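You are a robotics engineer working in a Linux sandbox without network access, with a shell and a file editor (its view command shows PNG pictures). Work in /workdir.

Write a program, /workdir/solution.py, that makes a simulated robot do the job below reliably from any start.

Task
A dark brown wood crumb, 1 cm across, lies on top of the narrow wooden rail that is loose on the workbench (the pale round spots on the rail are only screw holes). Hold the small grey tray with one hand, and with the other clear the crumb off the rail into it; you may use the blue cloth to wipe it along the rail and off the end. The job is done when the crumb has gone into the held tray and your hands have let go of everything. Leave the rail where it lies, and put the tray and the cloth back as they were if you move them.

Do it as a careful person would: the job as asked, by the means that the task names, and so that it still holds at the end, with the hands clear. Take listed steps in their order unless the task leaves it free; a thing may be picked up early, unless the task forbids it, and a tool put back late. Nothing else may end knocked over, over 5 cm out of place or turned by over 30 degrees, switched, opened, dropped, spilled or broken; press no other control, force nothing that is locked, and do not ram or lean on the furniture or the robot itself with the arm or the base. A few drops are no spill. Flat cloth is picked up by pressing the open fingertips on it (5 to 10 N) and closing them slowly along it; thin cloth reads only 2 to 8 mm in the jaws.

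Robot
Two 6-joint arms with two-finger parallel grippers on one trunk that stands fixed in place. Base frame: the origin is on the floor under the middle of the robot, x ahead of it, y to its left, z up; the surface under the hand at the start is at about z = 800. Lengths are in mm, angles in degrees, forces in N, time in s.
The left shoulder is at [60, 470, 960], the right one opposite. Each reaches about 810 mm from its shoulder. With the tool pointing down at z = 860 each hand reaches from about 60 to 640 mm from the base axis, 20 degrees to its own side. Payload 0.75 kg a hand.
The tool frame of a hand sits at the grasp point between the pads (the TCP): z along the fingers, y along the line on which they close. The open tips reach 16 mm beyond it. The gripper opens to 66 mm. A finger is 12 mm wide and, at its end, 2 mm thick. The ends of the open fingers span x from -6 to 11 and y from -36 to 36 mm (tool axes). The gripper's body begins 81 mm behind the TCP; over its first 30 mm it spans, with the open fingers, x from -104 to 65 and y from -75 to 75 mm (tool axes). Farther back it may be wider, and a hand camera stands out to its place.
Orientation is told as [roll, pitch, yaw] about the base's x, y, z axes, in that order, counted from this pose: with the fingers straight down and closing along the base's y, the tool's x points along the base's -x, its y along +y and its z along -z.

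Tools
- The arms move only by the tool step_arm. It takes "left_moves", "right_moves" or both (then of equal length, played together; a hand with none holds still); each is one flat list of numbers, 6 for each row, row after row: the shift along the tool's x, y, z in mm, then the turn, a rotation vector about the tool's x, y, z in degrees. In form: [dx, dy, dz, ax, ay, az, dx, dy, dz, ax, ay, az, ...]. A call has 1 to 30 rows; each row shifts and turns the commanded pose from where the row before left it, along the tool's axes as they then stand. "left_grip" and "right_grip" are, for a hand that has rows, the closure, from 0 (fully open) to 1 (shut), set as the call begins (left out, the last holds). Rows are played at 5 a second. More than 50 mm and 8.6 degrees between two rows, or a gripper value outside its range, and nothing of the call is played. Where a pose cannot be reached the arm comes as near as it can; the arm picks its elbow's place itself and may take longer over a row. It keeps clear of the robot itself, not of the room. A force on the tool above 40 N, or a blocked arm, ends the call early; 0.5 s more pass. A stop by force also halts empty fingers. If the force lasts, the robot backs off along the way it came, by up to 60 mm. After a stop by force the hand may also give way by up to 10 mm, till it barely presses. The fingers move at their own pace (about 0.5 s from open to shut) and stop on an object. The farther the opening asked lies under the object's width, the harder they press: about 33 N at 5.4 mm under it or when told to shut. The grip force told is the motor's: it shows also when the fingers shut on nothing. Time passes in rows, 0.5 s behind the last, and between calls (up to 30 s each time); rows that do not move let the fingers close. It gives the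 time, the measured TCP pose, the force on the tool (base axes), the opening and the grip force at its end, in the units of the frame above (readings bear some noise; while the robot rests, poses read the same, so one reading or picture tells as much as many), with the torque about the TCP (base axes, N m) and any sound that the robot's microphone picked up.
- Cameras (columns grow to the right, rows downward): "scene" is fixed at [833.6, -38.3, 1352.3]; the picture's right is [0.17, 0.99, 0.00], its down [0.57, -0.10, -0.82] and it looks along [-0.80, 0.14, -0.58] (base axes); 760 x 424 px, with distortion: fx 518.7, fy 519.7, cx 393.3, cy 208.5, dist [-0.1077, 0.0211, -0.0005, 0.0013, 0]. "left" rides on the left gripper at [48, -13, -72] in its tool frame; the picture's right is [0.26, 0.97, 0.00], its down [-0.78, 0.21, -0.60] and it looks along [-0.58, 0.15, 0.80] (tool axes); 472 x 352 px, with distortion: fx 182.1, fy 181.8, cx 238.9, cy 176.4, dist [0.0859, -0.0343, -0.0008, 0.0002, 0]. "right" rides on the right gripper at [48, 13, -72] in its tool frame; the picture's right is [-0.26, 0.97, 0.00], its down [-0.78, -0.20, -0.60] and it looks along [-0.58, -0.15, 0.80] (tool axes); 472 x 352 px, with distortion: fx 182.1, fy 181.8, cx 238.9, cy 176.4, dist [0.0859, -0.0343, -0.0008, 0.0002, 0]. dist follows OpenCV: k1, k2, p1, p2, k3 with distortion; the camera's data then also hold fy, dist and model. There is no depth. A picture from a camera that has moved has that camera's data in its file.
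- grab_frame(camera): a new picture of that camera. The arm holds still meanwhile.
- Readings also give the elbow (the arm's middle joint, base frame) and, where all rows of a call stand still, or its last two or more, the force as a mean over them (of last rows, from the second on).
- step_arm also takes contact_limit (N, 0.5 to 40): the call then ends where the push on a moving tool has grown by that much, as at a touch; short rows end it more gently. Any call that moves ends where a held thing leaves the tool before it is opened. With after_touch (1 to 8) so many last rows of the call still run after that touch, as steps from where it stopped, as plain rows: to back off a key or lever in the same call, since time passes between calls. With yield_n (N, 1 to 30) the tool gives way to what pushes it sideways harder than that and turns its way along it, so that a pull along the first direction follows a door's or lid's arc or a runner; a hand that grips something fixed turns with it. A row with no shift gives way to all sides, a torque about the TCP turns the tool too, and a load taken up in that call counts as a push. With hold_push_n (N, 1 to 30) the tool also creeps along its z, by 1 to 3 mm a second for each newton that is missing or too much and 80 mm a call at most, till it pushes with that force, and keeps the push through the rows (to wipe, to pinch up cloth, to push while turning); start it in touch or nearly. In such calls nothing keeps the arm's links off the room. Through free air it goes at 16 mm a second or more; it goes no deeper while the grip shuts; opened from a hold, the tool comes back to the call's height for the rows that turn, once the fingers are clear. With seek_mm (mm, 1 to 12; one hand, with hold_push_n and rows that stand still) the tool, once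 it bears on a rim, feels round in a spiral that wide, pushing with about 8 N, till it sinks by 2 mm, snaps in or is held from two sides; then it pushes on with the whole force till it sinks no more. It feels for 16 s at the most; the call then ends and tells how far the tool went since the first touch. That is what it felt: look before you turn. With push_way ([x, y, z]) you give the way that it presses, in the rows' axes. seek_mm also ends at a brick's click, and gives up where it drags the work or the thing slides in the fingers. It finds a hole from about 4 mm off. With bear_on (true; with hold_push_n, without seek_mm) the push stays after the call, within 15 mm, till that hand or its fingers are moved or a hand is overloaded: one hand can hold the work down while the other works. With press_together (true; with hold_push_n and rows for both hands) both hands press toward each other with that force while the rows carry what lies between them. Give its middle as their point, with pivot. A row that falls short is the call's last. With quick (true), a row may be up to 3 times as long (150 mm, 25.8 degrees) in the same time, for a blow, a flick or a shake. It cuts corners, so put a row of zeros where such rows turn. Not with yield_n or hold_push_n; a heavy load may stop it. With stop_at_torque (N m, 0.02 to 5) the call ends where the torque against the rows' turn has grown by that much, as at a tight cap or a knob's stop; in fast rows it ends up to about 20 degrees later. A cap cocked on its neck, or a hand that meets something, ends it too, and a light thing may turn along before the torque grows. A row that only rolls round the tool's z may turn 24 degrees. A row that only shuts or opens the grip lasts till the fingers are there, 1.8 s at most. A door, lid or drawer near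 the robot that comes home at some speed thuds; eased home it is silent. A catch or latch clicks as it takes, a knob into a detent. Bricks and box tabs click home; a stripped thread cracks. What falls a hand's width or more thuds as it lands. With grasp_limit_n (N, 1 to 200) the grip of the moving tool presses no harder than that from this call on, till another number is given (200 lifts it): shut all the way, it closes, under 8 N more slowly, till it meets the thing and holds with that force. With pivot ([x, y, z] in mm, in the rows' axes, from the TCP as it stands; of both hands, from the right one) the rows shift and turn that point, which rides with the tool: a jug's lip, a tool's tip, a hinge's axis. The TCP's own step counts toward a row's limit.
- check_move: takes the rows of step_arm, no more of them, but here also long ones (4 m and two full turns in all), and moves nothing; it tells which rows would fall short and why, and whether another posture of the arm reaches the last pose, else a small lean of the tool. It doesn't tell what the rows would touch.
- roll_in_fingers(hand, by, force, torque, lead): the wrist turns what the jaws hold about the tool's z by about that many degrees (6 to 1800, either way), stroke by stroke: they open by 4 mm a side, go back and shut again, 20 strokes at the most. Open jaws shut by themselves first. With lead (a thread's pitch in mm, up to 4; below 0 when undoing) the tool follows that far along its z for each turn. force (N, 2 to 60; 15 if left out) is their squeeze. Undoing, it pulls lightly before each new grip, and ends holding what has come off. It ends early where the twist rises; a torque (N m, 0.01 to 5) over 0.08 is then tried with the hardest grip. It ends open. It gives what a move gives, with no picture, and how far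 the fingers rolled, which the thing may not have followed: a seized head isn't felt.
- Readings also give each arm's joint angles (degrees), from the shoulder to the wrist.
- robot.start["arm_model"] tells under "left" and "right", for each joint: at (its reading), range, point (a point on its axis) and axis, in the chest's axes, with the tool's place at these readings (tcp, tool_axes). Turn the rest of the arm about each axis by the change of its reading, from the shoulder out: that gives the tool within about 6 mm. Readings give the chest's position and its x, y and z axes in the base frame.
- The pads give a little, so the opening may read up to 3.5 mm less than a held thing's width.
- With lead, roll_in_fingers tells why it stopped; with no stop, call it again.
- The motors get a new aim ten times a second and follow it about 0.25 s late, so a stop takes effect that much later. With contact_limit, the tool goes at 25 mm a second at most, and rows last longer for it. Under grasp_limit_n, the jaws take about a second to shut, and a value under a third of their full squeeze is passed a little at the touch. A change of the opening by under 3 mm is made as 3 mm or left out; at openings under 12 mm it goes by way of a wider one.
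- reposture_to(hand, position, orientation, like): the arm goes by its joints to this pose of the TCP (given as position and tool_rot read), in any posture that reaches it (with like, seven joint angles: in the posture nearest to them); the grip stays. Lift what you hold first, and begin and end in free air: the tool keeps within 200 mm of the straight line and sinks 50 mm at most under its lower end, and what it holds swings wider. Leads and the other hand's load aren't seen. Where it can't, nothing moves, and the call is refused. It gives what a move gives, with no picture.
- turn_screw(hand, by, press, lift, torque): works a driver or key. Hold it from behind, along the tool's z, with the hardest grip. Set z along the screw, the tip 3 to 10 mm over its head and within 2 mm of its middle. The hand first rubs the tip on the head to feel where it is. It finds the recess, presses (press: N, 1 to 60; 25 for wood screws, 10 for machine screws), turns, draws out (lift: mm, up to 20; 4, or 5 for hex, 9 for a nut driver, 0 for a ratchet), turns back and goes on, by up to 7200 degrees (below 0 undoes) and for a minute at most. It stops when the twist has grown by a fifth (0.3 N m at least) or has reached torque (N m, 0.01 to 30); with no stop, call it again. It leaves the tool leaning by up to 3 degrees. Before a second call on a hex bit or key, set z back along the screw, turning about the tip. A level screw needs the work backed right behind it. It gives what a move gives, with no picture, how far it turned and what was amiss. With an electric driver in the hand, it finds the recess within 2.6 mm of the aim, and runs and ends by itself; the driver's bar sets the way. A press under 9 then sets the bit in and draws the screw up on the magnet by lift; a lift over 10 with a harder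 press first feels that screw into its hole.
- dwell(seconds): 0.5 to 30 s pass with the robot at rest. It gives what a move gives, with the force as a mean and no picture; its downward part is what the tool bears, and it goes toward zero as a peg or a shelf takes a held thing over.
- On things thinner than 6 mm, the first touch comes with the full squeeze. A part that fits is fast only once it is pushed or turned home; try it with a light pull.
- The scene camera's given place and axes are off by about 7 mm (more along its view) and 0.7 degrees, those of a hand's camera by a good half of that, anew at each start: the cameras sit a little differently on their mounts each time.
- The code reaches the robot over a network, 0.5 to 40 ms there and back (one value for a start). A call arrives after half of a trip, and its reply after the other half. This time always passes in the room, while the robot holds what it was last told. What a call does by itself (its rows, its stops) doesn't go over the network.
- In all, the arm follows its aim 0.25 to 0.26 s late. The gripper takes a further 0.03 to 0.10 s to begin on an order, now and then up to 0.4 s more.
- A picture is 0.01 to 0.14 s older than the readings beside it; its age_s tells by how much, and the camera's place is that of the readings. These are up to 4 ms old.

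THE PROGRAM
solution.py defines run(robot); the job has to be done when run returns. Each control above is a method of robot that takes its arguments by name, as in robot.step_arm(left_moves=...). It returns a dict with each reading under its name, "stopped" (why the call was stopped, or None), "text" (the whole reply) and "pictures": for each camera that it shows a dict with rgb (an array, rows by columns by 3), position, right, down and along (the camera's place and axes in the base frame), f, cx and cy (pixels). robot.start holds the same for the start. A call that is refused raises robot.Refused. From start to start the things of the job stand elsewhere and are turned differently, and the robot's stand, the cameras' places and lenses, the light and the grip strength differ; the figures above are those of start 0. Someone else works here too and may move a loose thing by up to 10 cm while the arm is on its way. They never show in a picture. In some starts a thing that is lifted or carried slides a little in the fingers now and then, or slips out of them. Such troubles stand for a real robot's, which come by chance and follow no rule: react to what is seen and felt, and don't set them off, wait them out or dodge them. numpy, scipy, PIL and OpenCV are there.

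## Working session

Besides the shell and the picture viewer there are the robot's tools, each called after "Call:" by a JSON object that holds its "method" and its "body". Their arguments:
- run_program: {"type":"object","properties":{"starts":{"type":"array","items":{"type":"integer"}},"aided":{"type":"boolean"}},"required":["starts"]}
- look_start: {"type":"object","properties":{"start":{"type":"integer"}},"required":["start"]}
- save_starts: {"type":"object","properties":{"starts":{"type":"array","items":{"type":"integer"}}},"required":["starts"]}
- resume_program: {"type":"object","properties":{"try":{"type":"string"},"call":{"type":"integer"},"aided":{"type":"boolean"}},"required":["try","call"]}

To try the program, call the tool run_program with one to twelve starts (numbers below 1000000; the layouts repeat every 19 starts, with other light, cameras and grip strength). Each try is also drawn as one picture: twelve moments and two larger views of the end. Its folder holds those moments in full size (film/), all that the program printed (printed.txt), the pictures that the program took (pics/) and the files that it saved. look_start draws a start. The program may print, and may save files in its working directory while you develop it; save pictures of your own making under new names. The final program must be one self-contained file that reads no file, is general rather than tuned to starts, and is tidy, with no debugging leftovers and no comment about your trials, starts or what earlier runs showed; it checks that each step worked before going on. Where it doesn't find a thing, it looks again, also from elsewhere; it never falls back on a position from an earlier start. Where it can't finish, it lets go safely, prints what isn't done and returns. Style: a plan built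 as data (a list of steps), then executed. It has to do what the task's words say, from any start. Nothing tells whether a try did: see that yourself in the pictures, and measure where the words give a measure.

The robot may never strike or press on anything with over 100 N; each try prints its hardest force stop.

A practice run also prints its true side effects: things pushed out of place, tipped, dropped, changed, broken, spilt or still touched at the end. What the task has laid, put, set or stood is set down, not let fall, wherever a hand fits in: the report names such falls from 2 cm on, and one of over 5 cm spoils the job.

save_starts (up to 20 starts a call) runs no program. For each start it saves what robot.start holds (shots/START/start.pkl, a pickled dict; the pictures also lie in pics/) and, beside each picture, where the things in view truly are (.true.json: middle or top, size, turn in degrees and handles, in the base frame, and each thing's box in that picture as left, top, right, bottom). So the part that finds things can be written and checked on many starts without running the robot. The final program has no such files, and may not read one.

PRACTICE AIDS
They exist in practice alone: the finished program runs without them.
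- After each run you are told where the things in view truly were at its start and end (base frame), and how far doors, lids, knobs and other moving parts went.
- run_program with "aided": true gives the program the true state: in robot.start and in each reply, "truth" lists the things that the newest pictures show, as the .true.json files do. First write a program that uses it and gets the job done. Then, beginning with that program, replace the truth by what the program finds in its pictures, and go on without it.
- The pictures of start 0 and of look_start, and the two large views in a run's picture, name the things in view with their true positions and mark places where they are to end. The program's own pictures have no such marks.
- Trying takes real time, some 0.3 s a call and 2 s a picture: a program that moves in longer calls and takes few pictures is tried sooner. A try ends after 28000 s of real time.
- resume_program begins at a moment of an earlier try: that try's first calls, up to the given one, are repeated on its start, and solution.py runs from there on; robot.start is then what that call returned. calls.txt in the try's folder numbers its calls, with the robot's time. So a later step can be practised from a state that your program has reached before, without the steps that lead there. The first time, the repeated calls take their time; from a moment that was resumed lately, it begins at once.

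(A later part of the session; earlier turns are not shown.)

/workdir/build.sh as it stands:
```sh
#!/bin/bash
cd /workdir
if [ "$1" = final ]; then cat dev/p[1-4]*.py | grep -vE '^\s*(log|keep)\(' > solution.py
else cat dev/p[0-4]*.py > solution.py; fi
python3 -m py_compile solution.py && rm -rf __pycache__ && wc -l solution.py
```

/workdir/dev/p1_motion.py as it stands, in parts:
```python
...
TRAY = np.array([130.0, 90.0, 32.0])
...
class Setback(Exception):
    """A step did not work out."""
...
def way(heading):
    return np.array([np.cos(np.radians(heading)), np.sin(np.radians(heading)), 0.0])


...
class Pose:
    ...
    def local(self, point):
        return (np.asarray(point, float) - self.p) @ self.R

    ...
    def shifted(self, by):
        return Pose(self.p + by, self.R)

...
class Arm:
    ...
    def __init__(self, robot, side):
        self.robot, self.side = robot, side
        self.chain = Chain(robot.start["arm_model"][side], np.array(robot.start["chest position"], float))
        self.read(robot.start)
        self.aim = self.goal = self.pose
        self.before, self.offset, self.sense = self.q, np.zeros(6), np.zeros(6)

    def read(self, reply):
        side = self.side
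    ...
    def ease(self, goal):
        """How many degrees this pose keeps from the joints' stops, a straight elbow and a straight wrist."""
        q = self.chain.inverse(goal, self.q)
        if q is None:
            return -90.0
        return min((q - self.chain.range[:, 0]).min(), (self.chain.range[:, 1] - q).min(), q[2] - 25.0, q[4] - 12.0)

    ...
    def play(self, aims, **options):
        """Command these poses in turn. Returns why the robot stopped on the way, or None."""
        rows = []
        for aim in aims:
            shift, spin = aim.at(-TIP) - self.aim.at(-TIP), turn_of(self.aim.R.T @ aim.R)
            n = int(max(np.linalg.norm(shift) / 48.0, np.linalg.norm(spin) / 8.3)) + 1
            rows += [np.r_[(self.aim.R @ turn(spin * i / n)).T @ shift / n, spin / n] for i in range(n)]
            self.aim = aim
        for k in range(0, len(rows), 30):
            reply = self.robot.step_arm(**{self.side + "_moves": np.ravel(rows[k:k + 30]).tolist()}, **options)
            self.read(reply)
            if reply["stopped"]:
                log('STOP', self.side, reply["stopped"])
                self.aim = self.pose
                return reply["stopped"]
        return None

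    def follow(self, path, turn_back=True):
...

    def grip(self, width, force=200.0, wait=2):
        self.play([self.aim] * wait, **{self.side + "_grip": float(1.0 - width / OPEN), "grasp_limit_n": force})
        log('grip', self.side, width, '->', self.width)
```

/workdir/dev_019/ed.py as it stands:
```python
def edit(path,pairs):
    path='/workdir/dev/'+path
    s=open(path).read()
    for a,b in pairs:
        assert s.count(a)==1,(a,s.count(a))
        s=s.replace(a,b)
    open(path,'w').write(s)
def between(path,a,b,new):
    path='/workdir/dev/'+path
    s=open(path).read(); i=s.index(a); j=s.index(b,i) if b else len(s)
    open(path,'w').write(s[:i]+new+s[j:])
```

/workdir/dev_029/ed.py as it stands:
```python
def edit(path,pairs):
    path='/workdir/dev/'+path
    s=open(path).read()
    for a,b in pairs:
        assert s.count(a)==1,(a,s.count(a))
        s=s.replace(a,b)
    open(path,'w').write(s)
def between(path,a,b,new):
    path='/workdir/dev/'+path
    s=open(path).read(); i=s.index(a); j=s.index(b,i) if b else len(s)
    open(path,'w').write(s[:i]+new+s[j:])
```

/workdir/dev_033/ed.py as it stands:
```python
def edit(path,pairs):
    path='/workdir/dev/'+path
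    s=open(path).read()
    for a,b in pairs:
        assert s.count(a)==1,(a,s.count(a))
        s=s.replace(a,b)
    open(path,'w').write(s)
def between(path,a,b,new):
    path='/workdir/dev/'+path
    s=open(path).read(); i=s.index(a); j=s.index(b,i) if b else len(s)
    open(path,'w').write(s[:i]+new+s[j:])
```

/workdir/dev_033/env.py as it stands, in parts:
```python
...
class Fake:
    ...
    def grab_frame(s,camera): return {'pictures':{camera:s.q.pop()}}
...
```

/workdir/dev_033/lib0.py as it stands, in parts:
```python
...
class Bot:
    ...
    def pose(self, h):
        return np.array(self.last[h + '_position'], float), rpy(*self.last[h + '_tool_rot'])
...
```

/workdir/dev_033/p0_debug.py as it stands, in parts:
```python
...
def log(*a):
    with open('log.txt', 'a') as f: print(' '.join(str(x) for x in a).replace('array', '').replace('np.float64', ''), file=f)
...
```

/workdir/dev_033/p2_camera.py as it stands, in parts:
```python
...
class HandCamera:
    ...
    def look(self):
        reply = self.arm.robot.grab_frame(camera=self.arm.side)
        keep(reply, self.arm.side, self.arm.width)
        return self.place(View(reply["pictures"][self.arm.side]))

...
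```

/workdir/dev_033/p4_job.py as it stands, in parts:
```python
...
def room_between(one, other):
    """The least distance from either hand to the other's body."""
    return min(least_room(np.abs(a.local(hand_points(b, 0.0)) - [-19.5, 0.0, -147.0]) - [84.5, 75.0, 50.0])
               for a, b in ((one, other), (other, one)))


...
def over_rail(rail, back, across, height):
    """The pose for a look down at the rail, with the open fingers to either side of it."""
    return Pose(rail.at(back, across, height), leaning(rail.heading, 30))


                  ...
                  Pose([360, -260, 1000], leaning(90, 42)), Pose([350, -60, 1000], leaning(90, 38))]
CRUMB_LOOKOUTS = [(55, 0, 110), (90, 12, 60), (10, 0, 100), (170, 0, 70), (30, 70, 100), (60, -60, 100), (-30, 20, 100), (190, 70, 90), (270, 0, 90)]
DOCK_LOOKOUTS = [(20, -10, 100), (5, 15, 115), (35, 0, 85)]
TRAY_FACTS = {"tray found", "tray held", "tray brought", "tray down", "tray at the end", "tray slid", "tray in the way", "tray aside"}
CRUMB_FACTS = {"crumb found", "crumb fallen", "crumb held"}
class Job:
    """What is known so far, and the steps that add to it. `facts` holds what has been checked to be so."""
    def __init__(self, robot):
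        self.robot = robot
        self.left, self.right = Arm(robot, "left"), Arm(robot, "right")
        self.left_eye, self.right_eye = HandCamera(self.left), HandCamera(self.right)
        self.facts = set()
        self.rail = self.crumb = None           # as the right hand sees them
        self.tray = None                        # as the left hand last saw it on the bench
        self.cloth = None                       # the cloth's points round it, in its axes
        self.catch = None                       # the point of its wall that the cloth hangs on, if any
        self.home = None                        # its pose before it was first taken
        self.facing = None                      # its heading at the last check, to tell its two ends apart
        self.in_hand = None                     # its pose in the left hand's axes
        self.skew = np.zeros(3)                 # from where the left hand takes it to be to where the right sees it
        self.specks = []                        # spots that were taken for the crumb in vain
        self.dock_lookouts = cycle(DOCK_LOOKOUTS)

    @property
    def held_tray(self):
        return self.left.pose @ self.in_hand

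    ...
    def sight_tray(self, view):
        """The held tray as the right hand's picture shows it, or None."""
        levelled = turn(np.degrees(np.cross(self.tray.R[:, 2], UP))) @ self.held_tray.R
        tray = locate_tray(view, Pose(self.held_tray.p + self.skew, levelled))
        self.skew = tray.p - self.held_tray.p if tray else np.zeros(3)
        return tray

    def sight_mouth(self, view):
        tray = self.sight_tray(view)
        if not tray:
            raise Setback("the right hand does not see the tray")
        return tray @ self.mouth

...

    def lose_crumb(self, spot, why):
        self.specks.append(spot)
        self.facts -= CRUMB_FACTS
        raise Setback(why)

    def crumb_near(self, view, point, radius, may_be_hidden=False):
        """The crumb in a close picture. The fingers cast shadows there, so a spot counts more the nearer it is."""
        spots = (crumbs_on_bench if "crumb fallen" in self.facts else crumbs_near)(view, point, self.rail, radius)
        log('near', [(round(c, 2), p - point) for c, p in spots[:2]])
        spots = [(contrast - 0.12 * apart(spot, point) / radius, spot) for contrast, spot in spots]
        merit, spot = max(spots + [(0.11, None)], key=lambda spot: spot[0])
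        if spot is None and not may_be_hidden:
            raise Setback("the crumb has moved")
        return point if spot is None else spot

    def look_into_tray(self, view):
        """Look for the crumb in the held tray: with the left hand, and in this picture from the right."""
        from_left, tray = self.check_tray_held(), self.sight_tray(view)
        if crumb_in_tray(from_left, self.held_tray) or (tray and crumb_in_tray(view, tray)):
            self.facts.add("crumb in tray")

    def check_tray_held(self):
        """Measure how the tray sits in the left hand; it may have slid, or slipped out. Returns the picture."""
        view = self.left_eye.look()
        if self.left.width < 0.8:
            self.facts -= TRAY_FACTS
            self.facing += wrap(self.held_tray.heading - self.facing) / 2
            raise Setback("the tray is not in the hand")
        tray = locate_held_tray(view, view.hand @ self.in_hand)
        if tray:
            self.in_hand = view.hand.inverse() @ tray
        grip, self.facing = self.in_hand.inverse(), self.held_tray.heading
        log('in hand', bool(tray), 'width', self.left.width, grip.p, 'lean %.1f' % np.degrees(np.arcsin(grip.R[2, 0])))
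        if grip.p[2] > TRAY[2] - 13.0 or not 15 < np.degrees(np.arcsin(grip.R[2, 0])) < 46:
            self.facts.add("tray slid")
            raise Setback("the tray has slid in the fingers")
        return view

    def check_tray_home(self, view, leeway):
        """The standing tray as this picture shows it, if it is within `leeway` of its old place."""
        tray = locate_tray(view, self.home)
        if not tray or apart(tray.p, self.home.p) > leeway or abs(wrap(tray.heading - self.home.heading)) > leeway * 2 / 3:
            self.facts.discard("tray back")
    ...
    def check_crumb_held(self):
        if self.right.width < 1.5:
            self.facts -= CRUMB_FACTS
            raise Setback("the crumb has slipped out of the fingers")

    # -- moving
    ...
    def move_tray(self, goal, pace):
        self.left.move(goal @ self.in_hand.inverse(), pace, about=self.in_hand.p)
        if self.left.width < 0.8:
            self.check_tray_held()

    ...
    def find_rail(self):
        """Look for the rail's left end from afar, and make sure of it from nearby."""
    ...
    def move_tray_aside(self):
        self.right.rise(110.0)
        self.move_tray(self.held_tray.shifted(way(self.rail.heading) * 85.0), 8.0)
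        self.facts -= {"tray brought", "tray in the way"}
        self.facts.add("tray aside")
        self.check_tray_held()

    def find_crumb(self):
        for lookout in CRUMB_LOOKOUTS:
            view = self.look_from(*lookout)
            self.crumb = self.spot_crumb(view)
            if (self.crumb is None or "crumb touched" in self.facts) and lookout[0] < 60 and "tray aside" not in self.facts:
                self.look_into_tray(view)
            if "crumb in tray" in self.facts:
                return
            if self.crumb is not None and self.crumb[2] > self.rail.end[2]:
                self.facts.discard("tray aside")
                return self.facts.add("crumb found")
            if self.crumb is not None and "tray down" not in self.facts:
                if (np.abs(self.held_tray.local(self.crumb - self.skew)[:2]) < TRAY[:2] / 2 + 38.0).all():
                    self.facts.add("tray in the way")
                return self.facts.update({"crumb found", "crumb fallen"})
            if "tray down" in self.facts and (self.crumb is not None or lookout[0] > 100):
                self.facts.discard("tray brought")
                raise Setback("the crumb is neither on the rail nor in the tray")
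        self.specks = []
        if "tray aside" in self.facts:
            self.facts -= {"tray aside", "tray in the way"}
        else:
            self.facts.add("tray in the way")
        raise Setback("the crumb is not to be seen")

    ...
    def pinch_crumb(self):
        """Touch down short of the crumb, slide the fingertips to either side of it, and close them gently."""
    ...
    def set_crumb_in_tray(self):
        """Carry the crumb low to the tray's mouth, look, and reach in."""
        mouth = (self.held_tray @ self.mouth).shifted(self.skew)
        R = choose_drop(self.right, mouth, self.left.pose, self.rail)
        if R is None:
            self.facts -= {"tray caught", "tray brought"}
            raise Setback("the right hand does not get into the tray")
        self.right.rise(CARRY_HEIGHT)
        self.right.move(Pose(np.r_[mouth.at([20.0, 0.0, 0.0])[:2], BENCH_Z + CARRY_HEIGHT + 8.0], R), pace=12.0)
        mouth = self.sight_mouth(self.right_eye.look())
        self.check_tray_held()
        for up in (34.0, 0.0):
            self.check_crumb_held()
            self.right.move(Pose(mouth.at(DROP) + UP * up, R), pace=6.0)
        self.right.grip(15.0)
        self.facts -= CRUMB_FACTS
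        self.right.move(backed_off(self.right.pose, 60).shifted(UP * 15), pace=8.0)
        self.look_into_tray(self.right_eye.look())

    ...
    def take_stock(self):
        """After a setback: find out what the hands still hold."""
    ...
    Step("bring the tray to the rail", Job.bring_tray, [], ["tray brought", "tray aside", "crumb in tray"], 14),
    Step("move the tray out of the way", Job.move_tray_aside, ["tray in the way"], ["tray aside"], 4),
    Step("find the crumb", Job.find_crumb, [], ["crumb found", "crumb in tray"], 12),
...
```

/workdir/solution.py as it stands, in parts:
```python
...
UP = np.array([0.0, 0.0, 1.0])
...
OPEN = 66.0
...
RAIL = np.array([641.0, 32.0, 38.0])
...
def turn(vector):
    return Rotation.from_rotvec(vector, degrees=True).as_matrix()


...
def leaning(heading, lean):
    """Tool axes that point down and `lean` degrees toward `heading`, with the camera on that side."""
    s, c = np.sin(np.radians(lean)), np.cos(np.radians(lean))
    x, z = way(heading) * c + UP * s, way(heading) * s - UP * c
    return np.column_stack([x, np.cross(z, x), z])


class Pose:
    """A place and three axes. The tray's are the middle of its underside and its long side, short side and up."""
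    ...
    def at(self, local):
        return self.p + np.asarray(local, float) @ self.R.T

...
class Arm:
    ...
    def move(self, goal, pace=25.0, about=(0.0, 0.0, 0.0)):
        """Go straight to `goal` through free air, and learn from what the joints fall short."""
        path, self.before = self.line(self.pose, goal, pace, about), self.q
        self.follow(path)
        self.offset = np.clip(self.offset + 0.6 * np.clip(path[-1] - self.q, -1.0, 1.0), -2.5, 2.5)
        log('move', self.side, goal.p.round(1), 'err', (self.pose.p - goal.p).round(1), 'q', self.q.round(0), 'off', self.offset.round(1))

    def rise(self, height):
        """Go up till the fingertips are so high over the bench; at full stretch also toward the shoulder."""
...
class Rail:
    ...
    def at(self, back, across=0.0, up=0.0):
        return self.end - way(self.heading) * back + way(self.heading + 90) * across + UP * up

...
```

View /tmp/a.png

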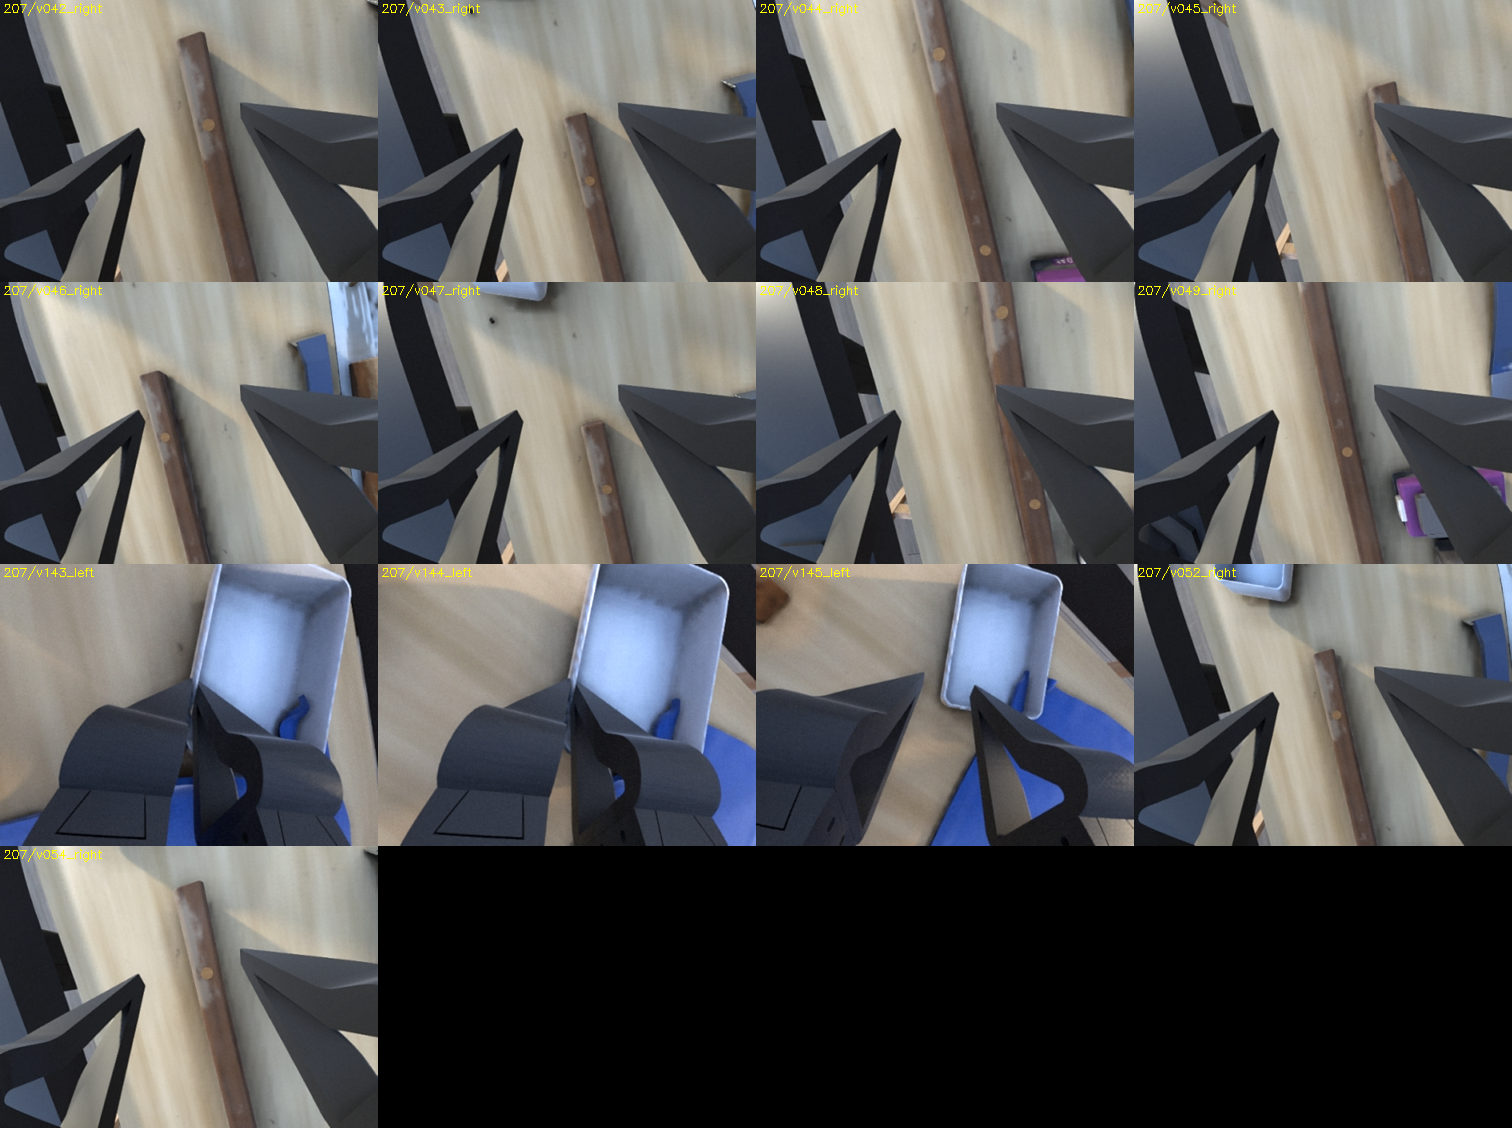

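```bash
cd /workdir; cat > /tmp/e.py <<'E'
exec(open('/workdir/dev/ed.py').read())
edit('p1_motion.py',[
('''        self.before, self.offset, self.sense = self.q, np.zeros(6), np.zeros(6)
''','''        self.before, self.offset, self.sense = self.q, np.zeros(6), np.zeros(6)
        self.lost_hold = False
'''),
('''                self.aim = self.pose
                return reply["stopped"]
''','''                self.aim = self.pose
                self.lost_hold |= "left the tool" in reply["stopped"]
                return reply["stopped"]
'''),
('''    def grip(self, width, force=200.0, wait=2):
''','''    def grip(self, width, force=200.0, wait=2):
        self.lost_hold = False
''')])
edit('p4_job.py',[
('''CRUMB_LOOKOUTS = [(55, 0, 110), (90, 12, 60), (10, 0, 100), (170, 0, 70), (30, 70, 100), (60, -60, 100), (-30, 20, 100), (190, 70, 90), (270, 0, 90)]
DOCK_LOOKOUTS = [(20, -10, 100), (5, 15, 115), (35, 0, 85)]
''','''# These are counted from the rail's end: back along it, across it, and up from its top.
CRUMB_LOOKOUTS = [(55, 0, 110), (90, 12, 60), (10, 0, 100), (170, 0, 70), (30, 70, 100), (60, -60, 100), (-30, 20, 100),
                  (-90, 75, 100), (-90, -30, 100), (190, 70, 90), (270, 0, 90)]
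DOCK_LOOKOUTS = [(20, -10, 100), (5, 15, 115), (35, 0, 85)]
'''),
('''        self.specks = []                        # spots that were taken for the crumb in vain
''','''        self.specks = []                        # spots that were taken for the crumb in vain
        self.lost_at = None                     # where the crumb was last lost from sight or from the fingers
'''),
('''        self.specks.append(spot)
        self.facts -= CRUMB_FACTS
''','''        self.specks.append(spot)
        self.lost_at = spot
        self.facts -= CRUMB_FACTS
'''),
('''    def lose_crumb(self, spot, why):''','''    def crumb_lookouts(self):
        """The lookouts that the right hand can take clear of the left, with one over where the crumb was lost."""
        lookouts = list(CRUMB_LOOKOUTS)
        if self.lost_at is not None:
            back, across = self.rail.local(self.lost_at)
            lookouts.insert(1, (back + 20, across, 100))
        poses = [over_rail(self.rail, *lookout) for lookout in lookouts]
        log('lookouts', [(int(self.right.ease(p)), int(room_between(p, self.left.pose))) for p in poses])
        return [lookout for lookout, pose in zip(lookouts, poses) if self.right.ease(pose) > 0 and room_between(pose, self.left.pose) > 45]

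    def crumb_by_tray(self):
        return (np.abs(self.held_tray.local(self.crumb - self.skew)[:2]) < TRAY[:2] / 2 + 38.0).all()

    def lose_crumb(self, spot, why):'''),
('''        from_left, tray = self.check_tray_held(), self.sight_tray(view)
''','''        from_left, tray = self.measure_hold(), self.sight_tray(view)
'''),
('''    def check_tray_held(self):
        """Measure how''','''    def measure_hold(self):
        """Measure how'''),
('''            self.facts.add("tray slid")
            raise Setback("the tray has slid in the fingers")
        return view
''','''            self.facts.add("tray slid")
        return view

    def check_tray_held(self):
        self.measure_hold()
        if "tray slid" in self.facts:
            raise Setback("the tray has slid in the fingers")
'''),
('''        if self.right.width < 1.5:
            self.facts -= CRUMB_FACTS
            raise Setback("the crumb has slipped out of the fingers")
''','''        if self.right.width < 1.5 or self.right.lost_hold:
            self.lose_crumb(self.right.pose.p, "the crumb has slipped out of the fingers")
'''),
('''        self.move_tray(self.held_tray.shifted(way(self.rail.heading) * 85.0), 8.0)
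        self.facts -= {"tray brought", "tray in the way"}
        self.facts.add("tray aside")
''','''        self.move_tray(self.held_tray.shifted(way(self.rail.heading) * (50.0 if "tray aside" in self.facts else 85.0)), 8.0)
        self.facts.discard("tray brought")
        self.facts.add("tray aside")
        if "crumb found" not in self.facts or not self.crumb_by_tray():
            self.facts.discard("tray in the way")
'''),
('''        for lookout in CRUMB_LOOKOUTS:
''','''        for lookout in self.crumb_lookouts():
'''),
('''                if (np.abs(self.held_tray.local(self.crumb - self.skew)[:2]) < TRAY[:2] / 2 + 38.0).all():
''','''                if self.crumb_by_tray():
'''),
('''        mouth = self.sight_mouth(self.right_eye.look())
        self.check_tray_held()
''','''        mouth = self.sight_mouth(self.right_eye.look())
        self.measure_hold()
'''),
('''["tray in the way"], ["tray aside"], 4)''','''["tray in the way"], [], 6)'''),
('''        merit, spot = max(spots + [(0.11, None)], key=lambda spot: spot[0])
''','''        spot = max(spots + [(0.11, None)], key=lambda spot: spot[0])[1]
'''),
])
E
python3 /tmp/e.py; grep -n "check_tray_held()" dev/p4_job.py | grep "="; sed -n '/def take_stock/,/def let_go/p' dev/p4_job.py; grep -nE "STEP|SETBACK|near|TOUCH|ACROSS|in hand" runs/035_start209/log.txt | sed -n 8,70p | cut -c1-180
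```

```text
    def take_stock(self):
        """After a setback: find out what the hands still hold."""
        reply = self.robot.dwell(seconds=0.5)
        self.left.read(reply)
        self.right.read(reply)
        for fact, check in (("crumb held", self.check_crumb_held), ("tray held", self.check_tray_held)):
            try:
                if fact in self.facts and "tray slid" not in self.facts:
                    check()
            except Setback as setback:
                print("Setback:", setback)

    def let_go(self):
47:STEP hold the tray against the rail's end
56:in hand True width 2.0 [62.8  8.7 13.1] lean 28.0
82:in hand True width 2.0 [63.1  8.3 12. ] lean 28.2
83:STEP sweep the crumb into the tray
91:near [(0.15, ([ 8.3, -5.4,  0. ]))]
92:SETBACK the crumb has moved
95:in hand True width 2.0 [63.2  8.2 11.9] lean 28.3
96:STEP sweep the crumb into the tray
103:SETBACK the crumb has moved
106:in hand True width 2.0 [63.2  8.2 11.9] lean 28.3
107:STEP sweep the crumb into the tray
115:near [(0.98, ([-0.5, -1.1,  0. ]))]
117:ACROSS -9.3
130:near [(1.11, ([-0.5,  0.1, -0. ]))]
132:TOUCH [ 1.8 18.5  1.2] steer 36 back 89.4 across -8.4
139:near [(1.19, ([0.8, 0.1, 0. ]))]
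145:in hand True width 2.0 [63.2  8.5 12.1] lean 28.0
149:near [(0.54, ([ 2.3, -4.5, -0. ]))]
151:TOUCH [-3.3  1.   1. ] steer 36 back 84.9 across -7.2
159:in hand True width 2.0 [63.2  8.5 12.1] lean 27.8
163:near [(0.7, ([ 0.8, -4.6, -0. ]))]
165:TOUCH [-1.4  3.   0.5] steer 36 back 80.6 across -1.7
167:STEP sweep the crumb into the tray
176:near [(0.39, ([-2.4, -0.2,  0. ]))]
178:ACROSS -0.6
189:near [(0.48, ([-0.2, -1.2, -0. ]))]
191:TOUCH [-2.2  9.8  1.2] steer 0 back 79.1 across -1.7
199:in hand True width 2.0 [63.2  8.6 12.3] lean 27.3
203:near [(0.57, ([-0.8, -2.6,  0. ]))]
205:TOUCH [ 2.4  5.  -0.9] steer 0 back 63.7 across -1.1
211:in hand True width 2.0 [63.1  8.6 12.3] lean 27.1
215:near [(0.7, ([ 2.4, -4.1,  0. ]))]
217:TOUCH [2.8 4.1 0.6] steer 0 back 49.8 across -4.2
219:STEP sweep the crumb into the tray
228:near [(0.35, ([ 0.2, -0.3,  0. ]))]
230:ACROSS -3.4
242:near [(0.64, ([-0. , -1.2,  0. ]))]
244:TOUCH [-1.1  7.5  1.2] steer 0 back 48.9 across -4.5
250:in hand True width 2.0 [63.2  8.9 12.5] lean 26.9
254:near [(0.65, ([ 0.1, -3.4,  0. ]))]
256:TOUCH [1.  4.3 0.7] steer 0 back 41.3 across -4.8
258:STEP sweep the crumb into the tray
267:near [(0.4, ([ 2.5, -1.1,  0. ]))]
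269:ACROSS -4.2
272:near [(0.45, ([-1.5, -0.1,  0. ]))]
274:ACROSS -2.8
287:near [(0.64, ([-0.5, -0.9,  0. ]))]
289:TOUCH [-4.8 11.2  1.2] steer 15 back 40.5 across -3.4
299:in hand True width 2.0 [63.2  9.  12.6] lean 26.2
303:near [(0.85, ([-0.5, -1.2,  0. ]))]
305:TOUCH [0.5 3.7 0.7] steer 15 back 31.0 across -0.6
311:in hand True width 2.0 [63.1  8.8 12.3] lean 25.9
315:near [(0.88, ([ 2.3, -5.3,  0. ]))]
317:TOUCH [0.1 3.2 0.9] steer 15 back 25.6 across 1.3
319:STEP sweep the crumb into the tray
328:near [(0.31, ([ 0.4, -1.6,  0. ]))]
330:ACROSS 0.8
342:near [(0.37, ([-0.3, -0.1, -0. ]))]
344:TOUCH [-1.8 11.2  1.2] steer 0 back 25.9 across -0.3
352:in hand True width 2.0 [63.1  8.9 12.4] lean 25.5
358:in hand True width 2.0 [63.1  8.8 12.3] lean 25.5
361:STEP put the tray back
371:in hand True width 2.0 [62.6  9.7 19.2] lean 27.8
```

```bash
cd /workdir; cat > /tmp/e.py <<'E'
exec(open('/workdir/dev/ed.py').read())
edit('p4_job.py',[
('''("tray held", self.check_tray_held)):
            try:
                if fact in self.facts and "tray slid" not in self.facts:
''','''("tray held", self.measure_hold)):
            try:
                if fact in self.facts:
''')])
E
python3 /tmp/e.py
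cat > dev/t_bench.py <<'E'


# ---- dev harness: set the crumb on the bench beyond the rail's end first, then do the job
job_run = run
def run(robot):
    rng = np.random.default_rng(int(abs(robot.start['right_position'][0]) * 10) + 3)
    job = Job(robot); A = job.right
    job.left.move(Pose([380, 300, 1060], leaning(-90, 30)))
    job.find_rail(); job.in_hand = Pose([0, 0, 300.], np.eye(3)); job.facts.add('tray aside')
    t = [t for t in robot.grab_frame(camera='left')['truth'] + robot.start['truth'] if t['name'] == 'screw tray'][0]
    tray = Pose(t['centre'], turn(UP * t['yaw']))
    try:
        job.find_crumb(); job.pinch_crumb()
        for _ in range(500):
            spot = job.rail.at(rng.uniform(-170, -50), rng.uniform(-60, 130), 4 - RAIL[2])
            R = leaning(115, 22)
            if (np.abs(tray.local(spot)[:2]) > TRAY[:2] / 2 + 38).any() and A.ease(Pose(spot, R)) > 3 and A.ease(Pose(spot + UP * 60, R)) > 3: break
        else: raise Setback('no spot')
        log('PRELUDE', spot)
        A.move(Pose(spot + UP * 60, R), pace=12.0)
        A.move(Pose(spot, R), pace=6.0)
        A.grip(16.0); A.rise(110)
    except Setback as e:
        log('PRELUDE failed', e); job.take_stock()
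    A.grip(OPEN)
    job.facts, job.in_hand, job.specks, job.lost_at = set(), None, [], None
    globals()['Job'] = lambda robot: job
    job_run(robot)
E
cat dev/p[0-4]*.py dev/t_bench.py > solution.py; python3 -m py_compile solution.py
```

```text
(no output)
```

Call:
{"method": "run_program", "body": {"starts": [207,205,200,201,206,211], "aided": true}}

```text
start 207: the program ran to its end; ended at 164 s after 125 calls; force stops 0; side effects: none; picture: runs/036_start207/film.png
truly, at the start (base frame, mm): screw tray middle [323.0, 132.0, 816.0], turned 24.0 degrees; bung chip middle [420.0, -80.0, 840.0], turned 90.0 degrees; aft toe rail middle [420.0, -350.0, 819.0], turned 90.0 degrees; flat pry bar middle [625.0, -181.0, 812.0], turned 90.0 degrees; microfibre cloth middle [449.0, 350.0, 803.0], its own corners [[636.0, 206.0, 804.0], [593.0, 527.0, 803.0], [272.0, 489.0, 804.0], [316.0, 172.0, 807.0]], 100% lying open; spare pack release button middle [473.0, -440.0, 825.0], slid to -0.0 (shut 0.0, open 4.0); battery pack middle [530.0, -440.0, 822.0], turned 180.0 degrees; toe rail screw middle [688.0, 12.0, 807.0], turned 90.0 degrees
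truly, at the end (base frame, mm): screw tray middle [325.0, 134.0, 818.0], turned 25.0 degrees; bung chip middle [299.0, 124.0, 808.0], turned 33.0 degrees; aft toe rail middle [420.0, -350.0, 819.0], turned 90.0 degrees; microfibre cloth middle [446.0, 345.0, 803.0], its own corners [[624.0, 201.0, 805.0], [588.0, 524.0, 803.0], [269.0, 473.0, 804.0], [325.0, 178.0, 814.0]], 98% lying open; flat pry bar middle [625.0, -181.0, 812.0], turned 90.0 degrees; spare pack release button middle [473.0, -440.0, 825.0], slid to -0.0 (shut 0.0, open 4.0); battery pack middle [530.0, -440.0, 822.0], turned 180.0 degrees; forward toe rail middle [688.0, -402.0, 819.0], turned 90.0 degrees; battery charger middle [560.0, -585.0, 824.0], turned 90.0 degrees
truly, parts that move: spare pack release button slides from 0 (shut) to 4 (open) mm: -0 at the start, -0 to -0 on the way, -0 at the end
Done: the crumb is in the tray, and the tray is back in its place.

start 205: the program ran to its end; ended at 156 s after 135 calls; force stops 0; side effects: none; picture: runs/036_start205/film.png
truly, at the start (base frame, mm): screw tray middle [328.0, 136.0, 816.0], turned -102.0 degrees; bung chip middle [420.0, -80.0, 840.0], turned 90.0 degrees; microfibre cloth middle [449.0, 350.0, 803.0], its own corners [[637.0, 206.0, 804.0], [593.0, 527.0, 803.0], [272.0, 488.0, 804.0], [318.0, 170.0, 807.0]], 100% lying open; aft toe rail middle [420.0, -350.0, 819.0], turned 90.0 degrees; flat pry bar middle [625.0, -181.0, 812.0], turned 90.0 degrees
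truly, at the end (base frame, mm): screw tray middle [329.0, 132.0, 816.0], turned -101.0 degrees; bung chip middle [320.0, 106.0, 806.0], turned 50.0 degrees; aft toe rail middle [420.0, -349.0, 819.0], turned 90.0 degrees; microfibre cloth middle [448.0, 346.0, 803.0], its own corners [[631.0, 203.0, 805.0], [590.0, 525.0, 803.0], [269.0, 480.0, 804.0], [323.0, 165.0, 807.0]], 100% lying open; flat pry bar middle [625.0, -181.0, 812.0], turned 90.0 degrees; spare pack release button middle [473.0, -440.0, 825.0], slid to -0.0 (shut 0.0, open 4.0); battery pack middle [530.0, -440.0, 822.0], turned 180.0 degrees; forward toe rail middle [688.0, -402.0, 819.0], turned 90.0 degrees; toe rail screw middle [688.0, 243.0, 807.0], turned 90.0 degrees; battery charger middle [560.0, -585.0, 824.0], turned 90.0 degrees
truly, parts that move: spare pack release button slides from 0 (shut) to 4 (open) mm: -0 at the start, -0 to -0 on the way, -0 at the end
Done: the crumb is in the tray, and the tray is back in its place.

start 200: the program ran to its end; ended at 217 s after 190 calls; force stops 7, the hardest at 40 N; side effects: none; picture: runs/036_start200/film.png
truly, at the start (base frame, mm): screw tray middle [504.0, 97.0, 816.0], turned 3.0 degrees; bung chip middle [470.0, -30.0, 840.0], turned 90.0 degrees; microfibre cloth middle [499.0, 401.0, 803.0], its own corners [[686.0, 256.0, 804.0], [643.0, 577.0, 803.0], [323.0, 540.0, 804.0], [365.0, 220.0, 803.0]], 100% lying open; aft toe rail middle [470.0, -300.0, 819.0], turned 90.0 degrees; toe rail screw middle [738.0, 293.0, 807.0], turned 90.0 degrees
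truly, at the end (base frame, mm): screw tray middle [505.0, 96.0, 816.0], turned 2.0 degrees; bung chip middle [510.0, 81.0, 806.0], turned 91.0 degrees; aft toe rail middle [468.0, -299.0, 819.0], turned 91.0 degrees; flat pry bar middle [675.0, -131.0, 812.0], turned 90.0 degrees; spare pack release button middle [523.0, -390.0, 825.0], slid to -0.0 (shut 0.0, open 4.0); microfibre cloth middle [499.0, 401.0, 803.0], its own corners [[686.0, 256.0, 804.0], [643.0, 577.0, 803.0], [323.0, 540.0, 804.0], [365.0, 220.0, 803.0]], 100% lying open; battery pack middle [580.0, -390.0, 822.0], turned 180.0 degrees; toe rail screw middle [738.0, 293.0, 807.0], turned 90.0 degrees; forward toe rail middle [738.0, -352.0, 819.0], turned 90.0 degrees; battery charger middle [610.0, -535.0, 824.0], turned 90.0 degrees
truly, parts that move: spare pack release button slides from 0 (shut) to 4 (open) mm: -0 at the start, -0 to -0 on the way, -0 at the end
Setback (pick up the fallen crumb): the fingers have missed the crumb
Done: the crumb is in the tray, and the tray is back in its place.

start 201: the program ran to its end; ended at 159 s after 151 calls; force stops 0; side effects: none; picture: runs/036_start201/film.png
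truly, at the start (base frame, mm): screw tray middle [309.0, 93.0, 816.0], turned -43.0 degrees; bung chip middle [420.0, -30.0, 840.0], turned 90.0 degrees; aft toe rail middle [420.0, -300.0, 819.0], turned 90.0 degrees; flat pry bar middle [625.0, -131.0, 812.0], turned 90.0 degrees; spare pack release button middle [473.0, -390.0, 825.0], slid to -0.0 (shut 0.0, open 4.0); battery pack middle [530.0, -390.0, 822.0], turned 180.0 degrees; microfibre cloth middle [449.0, 401.0, 803.0], its own corners [[636.0, 256.0, 804.0], [593.0, 577.0, 803.0], [273.0, 540.0, 804.0], [315.0, 220.0, 803.0]], 100% lying open
truly, at the end (base frame, mm): screw tray middle [312.0, 90.0, 816.0], turned -42.0 degrees; bung chip middle [293.0, 69.0, 807.0], turned 153.0 degrees; aft toe rail middle [418.0, -298.0, 819.0], turned 90.0 degrees; flat pry bar middle [625.0, -131.0, 812.0], turned 90.0 degrees; spare pack release button middle [473.0, -390.0, 825.0], slid to -0.0 (shut 0.0, open 4.0); battery pack middle [530.0, -390.0, 822.0], turned 180.0 degrees; microfibre cloth middle [449.0, 401.0, 803.0], its own corners [[636.0, 256.0, 804.0], [593.0, 577.0, 803.0], [273.0, 540.0, 804.0], [315.0, 220.0, 803.0]], 100% lying open; forward toe rail middle [688.0, -352.0, 819.0], turned 90.0 degrees; battery charger middle [560.0, -535.0, 824.0], turned 90.0 degrees
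truly, parts that move: spare pack release button slides from 0 (shut) to 4 (open) mm: -0 at the start, -0 to -0 on the way, -0 at the end
Done: the crumb is in the tray, and the tray is back in its place.

start 206: the program ran to its end; ended at 192 s after 183 calls; force stops 0; side effects: none; picture: runs/036_start206/film.png
truly, at the start (base frame, mm): screw tray middle [368.0, 105.0, 816.0], turned -19.0 degrees; bung chip middle [420.0, -30.0, 840.0], turned 90.0 degrees; aft toe rail middle [420.0, -300.0, 819.0], turned 90.0 degrees; microfibre cloth middle [449.0, 401.0, 803.0], its own corners [[636.0, 256.0, 804.0], [593.0, 577.0, 803.0], [272.0, 540.0, 804.0], [315.0, 220.0, 803.0]], 100% lying open; flat pry bar middle [625.0, -131.0, 812.0], turned 90.0 degrees; toe rail screw middle [688.0, 293.0, 807.0], turned 90.0 degrees; toe rail screw middle [688.0, 62.0, 807.0], turned 90.0 degrees; battery pack middle [530.0, -390.0, 822.0], turned -180.0 degrees
truly, at the end (base frame, mm): screw tray middle [367.0, 105.0, 816.0], turned -18.0 degrees; bung chip middle [364.0, 96.0, 807.0], turned 158.0 degrees; aft toe rail middle [420.0, -299.0, 819.0], turned 90.0 degrees; flat pry bar middle [625.0, -131.0, 812.0], turned 90.0 degrees; spare pack release button middle [473.0, -390.0, 825.0], slid to -0.0 (shut 0.0, open 4.0); battery pack middle [530.0, -390.0, 822.0], turned -180.0 degrees; microfibre cloth middle [449.0, 401.0, 803.0], its own corners [[636.0, 256.0, 804.0], [593.0, 577.0, 803.0], [272.0, 540.0, 804.0], [315.0, 220.0, 803.0]], 100% lying open; forward toe rail middle [688.0, -352.0, 819.0], turned 90.0 degrees; toe rail screw middle [688.0, 293.0, 807.0], turned 90.0 degrees; rubber mallet middle [795.0, -390.0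, 825.0], turned 93.0 degrees; battery charger middle [560.0, -535.0, 824.0], turned 90.0 degrees; long screwdriver middle [745.0, 19.0, 813.0], turned -92.0 degrees; sanding block middle [755.0, 310.0, 815.0], turned 92.0 degrees
truly, parts that move: spare pack release button slides from 0 (shut) to 4 (open) mm: -0 at the start, -0 to -0 on the way, -0 at the end
Setback (sweep the crumb into the tray): the crumb is not where it was seen
Setback (find the crumb): the crumb is neither on the rail nor in the tray
Done: the crumb is in the tray, and the tray is back in its place.

start 211: the program ran to its end; ended at 159 s after 130 calls; force stops 0; side effects: none; picture: runs/036_start211/film.png
truly, at the start (base frame, mm): screw tray middle [526.0, 69.0, 816.0], turned -142.0 degrees; bung chip middle [420.0, -80.0, 840.0], turned 90.0 degrees; microfibre cloth middle [449.0, 351.0, 803.0], its own corners [[636.0, 206.0, 804.0], [593.0, 527.0, 803.0], [273.0, 490.0, 804.0], [315.0, 170.0, 803.0]], 100% lying open; aft toe rail middle [420.0, -350.0, 819.0], turned 90.0 degrees; flat pry bar middle [625.0, -181.0, 812.0], turned 90.0 degrees; toe rail screw middle [688.0, 243.0, 807.0], turned 90.0 degrees; spare pack release button middle [473.0, -440.0, 825.0], slid to -0.0 (shut 0.0, open 4.0); sanding block middle [755.0, 260.0, 815.0], turned 92.0 degrees; toe rail screw middle [688.0, 12.0, 807.0], turned 90.0 degrees; battery pack middle [530.0, -440.0, 822.0], turned 180.0 degrees; long screwdriver middle [745.0, -31.0, 813.0], turned -92.0 degrees
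truly, at the end (base frame, mm): screw tray middle [527.0, 68.0, 816.0], turned -143.0 degrees; bung chip middle [533.0, 65.0, 806.0], turned -46.0 degrees; aft toe rail middle [420.0, -349.0, 819.0], turned 90.0 degrees; toe rail screw middle [688.0, 243.0, 807.0], turned 90.0 degrees; toe rail screw middle [688.0, 12.0, 807.0], turned 90.0 degrees; flat pry bar middle [625.0, -181.0, 812.0], turned 90.0 degrees; spare pack release button middle [473.0, -440.0, 825.0], slid to -0.0 (shut 0.0, open 4.0); microfibre cloth middle [449.0, 351.0, 803.0], its own corners [[636.0, 206.0, 804.0], [593.0, 527.0, 803.0], [273.0, 490.0, 804.0], [315.0, 170.0, 803.0]], 100% lying open; long screwdriver middle [745.0, -31.0, 813.0], turned -92.0 degrees; battery pack middle [530.0, -440.0, 822.0], turned 180.0 degrees; forward toe rail middle [688.0, -402.0, 819.0], turned 90.0 degrees; battery charger middle [560.0, -585.0, 824.0], turned 90.0 degrees; rubber mallet middle [795.0, -440.0, 825.0], turned 93.0 degrees
truly, parts that move: spare pack release button slides from 0 (shut) to 4 (open) mm: -0 at the start, -0 to -0 on the way, -0 at the end
Setback: the crumb has slipped out of the fingers
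Done: the crumb is in the tray, and the tray is back in its place.
```

```bash
cd /workdir; grep -nE "STEP|SETBACK|STOP|choice|PRELUDE|lookouts" runs/036_start200/log.txt | cut -c1-190; echo; grep -A1 STOP runs/036_start200/log.txt | grep -E "^(move|glide)" | cut -c1-150; echo; grep -nE "STEP|SETBACK|STOP|choice|PRELUDE|lookouts|spots on" runs/036_start206/log.txt | cut -c1-190
```

```text
7:lookouts [(34, 327), (38, 364), (23, 282), (44, 443), (41, 301), (14, 342), (14, 241), (2, 181), (-90, 190), (40, 461), (50, 542)]
63:PRELUDE [375.3  76.3 804. ]
64:STOP right stopped in row 3 (right hand): the force on the tool passed its limit at 40 N (the readings are from after the stop); the commanded pose is now the measured one
65:STOP right stopped in row 3 (right hand): the force on the tool passed its limit at 40 N (the readings are from after the stop); the commanded pose is now the measured one
66:STOP right stopped in row 5 (right hand): the force on the tool passed its limit at 40 N (the readings are from after the stop); the commanded pose is now the measured one
70:STOP right stopped in row 3 (right hand): the force on the tool passed its limit at 40 N (the readings are from after the stop); the commanded pose is now the measured one
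73:STEP find the rail
79:STEP find the tray
87:STEP take hold of the tray
88:grip choice [-63.5  10.   10. ] -85 lean 34 merit 36.0
106:STEP bring the tray to the rail
114:STEP find the crumb
115:lookouts [(35, 151), (39, 188), (25, 105), (44, 266), (42, 125), (15, 164), (16, 65), (6, 6), (-90, 26), (41, 285), (50, 365)]
121:STEP move the tray out of the way
126:STEP pick up the fallen crumb
128:pinch choice -5 18 1 21.1 ((-44.018869557147546), (88.4094566848456))
175:SETBACK the fingers have missed the crumb
179:STEP find the crumb
180:lookouts [(34, 227), (34, 131), (38, 265), (22, 182), (44, 343), (41, 201), (13, 239), (12, 142), (-2, 81), (-90, 86), (40, 362), (49, 442)]
188:STEP pick up the fallen crumb
190:pinch choice -5 26 1 20.1 ((-52.465359226256275), (91.2002612887907))
235:STEP bring the tray to the rail
242:STEP set the crumb in the tray
243:drop choice -15 34 -3.5
254:STOP right stopped in row 5 (right hand): the force on the tool passed its limit at 40 N (the readings are from after the stop); the commanded pose is now the measured one
255:STOP right stopped in row 4 (right hand): the force on the tool passed its limit at 40 N (the readings are from after the stop); the commanded pose is now the measured one
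256:STOP right stopped in row 5 (right hand): the force on the tool passed its limit at 40 N (the readings are from after the stop); the commanded pose is now the measured one
264:STEP put the tray back
287:STEP see that the crumb is still in the tray
294:STEP clear the hands

move right [375.3  76.3 864. ] err [ 4.6 -2.5  1.5] q [ 53.  59.  31.  19.  79. 117.] off [ 0.2  0.2  0.2  0.2 -0.2 -0.1]
move right [359.9  49.6 910. ] err [-3.1  2.4 -5.2] q [ 53.  46.  48.  20.  76. 115.] off [ 0.  -0.1  0.5  0.3  0.  -0.2]
move right [449.9  79.9 889.1] err [3.1 1.  4.2] q [ 50.  49.  50.  17.  50. 149.] off [-0.   0.1 -0.  -0.3  0.2  0.4]

7:lookouts [(41, 325), (40, 363), (34, 280), (43, 442), (40, 300), (30, 330), (31, 240), (26, 180), (-90, 180), (40, 461), (50, 540)]
11:spots on rail [(0.28, ([50.6,  0.4])), (0.08, ([95.1, -8.7])), (0.07, ([199.4,   7.7]))]
16:spots on rail [(0.29, ([96.1,  0.9])), (0.29, ([49.3,  0.5])), (0.09, ([ 69.7, -11.7]))]
59:PRELUDE failed no spot
61:STEP find the rail
67:STEP find the tray
75:STEP take hold of the tray
76:grip choice [-63.5 -10.   10. ] -108 lean 34 merit 35.7
94:STEP bring the tray to the rail
102:STEP find the crumb
103:lookouts [(41, 148), (40, 187), (34, 103), (43, 264), (40, 130), (30, 152), (31, 63), (26, 44), (-90, 3), (41, 286), (50, 363)]
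107:spots on rail [(0.06, ([  7.8, -10.9])), (0.06, ([95. , -4.1])), (0.06, ([199.2,   7.6]))]
108:spots on bench [(0.12, ([438.4, -75.8, 802.5])), (0.11, ([ 290. , -149. ,  802.5])), (0.11, ([438.4,   6.3, 802.5]))]
118:spots on rail [(0.07, ([94.2, -8.8])), (0.07, ([166. , -11.9])), (0.07, ([150.7,   0.4]))]
119:spots on bench [(0.11, ([393. , -38.2, 802.5])), (0.1, ([434.8, -63.6, 802.5])), (0.06, ([408.4, -69. , 802.5]))]
123:spots on rail [(0.07, ([201.6,   7.3])), (0.06, ([95.6, -9.1])), (0.05, ([153.5,   0.2]))]
124:spots on bench [(0.12, ([417.3,  23.9, 802.5])), (0.09, ([400. , -35.2, 802.5])), (0.09, ([442.7, -85.6, 802.5]))]
134:spots on rail [(0.16, ([32.3, -0.6])), (0.07, ([ 40.9, -11.8])), (0.06, ([205.5,   7.7]))]
135:STEP hold the tray against the rail's end
172:STEP sweep the crumb into the tray
177:spots on rail [(0.12, ([92.3,  2.3])), (0.08, ([ 64.1, -11.1])), (0.03, ([ 50. , -10.8]))]
178:spots on bench [(0.32, ([378.8,  14.3, 802.5])), (0.24, ([397.6,  13.6, 802.5])), (0.14, ([457.2,  16.6, 802.5]))]
179:SETBACK the crumb is not where it was seen
183:STEP find the crumb
184:lookouts [(41, 93), (40, 84), (41, 130), (34, 47), (44, 206), (41, 91), (29, 90), (31, 16), (28, 34), (-90, -35), (42, 235), (51, 304)]
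189:spots on rail [(0.07, ([92.7, -8.8])), (0.07, ([198.8,   7.5])), (0.06, ([150.5,   0.1]))]
190:spots on bench [(0.42, ([393.1,  15.7, 802.5])), (0.23, ([379.7,  16.6, 802.5])), (0.13, ([464.7,  19.5, 802.5]))]
200:spots on rail [(0.07, ([198.2,   7.6])), (0.06, ([93.5, -4.1])), (0.06, ([149.9,   0.3]))]
201:spots on bench [(0.3, ([394.6,  16.5, 802.5])), (0.27, ([380.6,  17.8, 802.5])), (0.15, ([465. ,  18.9, 802.5]))]
211:spots on rail [(0.07, ([197. ,   7.4])), (0.07, ([92.8, -8.9])), (0.07, ([253.8,   5.3]))]
212:spots on bench [(0.43, ([387.9,  14.8, 802.5])), (0.24, ([370.5,  17.4, 802.5])), (0.2, ([454.6,  17.6, 802.5]))]
216:spots on rail [(0.07, ([94.2, -4. ])), (0.06, ([ 35. , -11.7])), (0.06, ([200. ,   7.4]))]
217:spots on bench [(0.28, ([385.2,  17.8, 802.5])), (0.18, ([396.6,  14. , 802.5])), (0.11, ([398.9, -35.8, 802.5]))]
227:spots on rail [(0.15, ([30.9, -1.2])), (0.08, ([170.9, -11.9])), (0.06, ([324.6,   4.6]))]
228:spots on bench [(0.4, ([ 279.9, -152.4,  802.5])), (0.38, ([381.2,   9.7, 802.5])), (0.11, ([386.2, -44.4, 802.5]))]
229:SETBACK the crumb is neither on the rail nor in the tray
233:STEP bring the tray to the rail
242:STEP find the crumb
243:lookouts [(42, 147), (41, 141), (39, 185), (35, 101), (43, 263), (40, 129), (31, 151), (32, 61), (28, 43), (-90, 2), (40, 285), (50, 361)]
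247:spots on rail [(0.07, ([94.3, -8.7])), (0.07, ([199.6,   7.7])), (0.06, ([151.5,   0.5]))]
248:spots on bench [(0.85, ([ 289.3, -149.8,  802.5])), (0.1, ([398. , -37. , 802.5])), (0.09, ([397.1,   8.5, 802.5]))]
249:STEP pick up the fallen crumb
251:pinch choice 90 10 1 24.2 ((159.735277789055), (140.9463193282812))
255:spots on rail [(0.05, ([189.5,   7. ]))]
256:spots on bench [(0.91, ([ 272.6, -147.2,  802.5])), (0.09, ([ 409.5, -169.6,  802.5])), (0.04, ([ 430.1, -183.2,  802.5]))]
285:STEP set the crumb in the tray
286:drop choice 0 29 3.3
303:STEP put the tray back
325:STEP see that the crumb is still in the tray
332:STEP clear the hands
```

```bash
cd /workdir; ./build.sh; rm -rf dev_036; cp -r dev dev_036
```

```text
1436 solution.py
```

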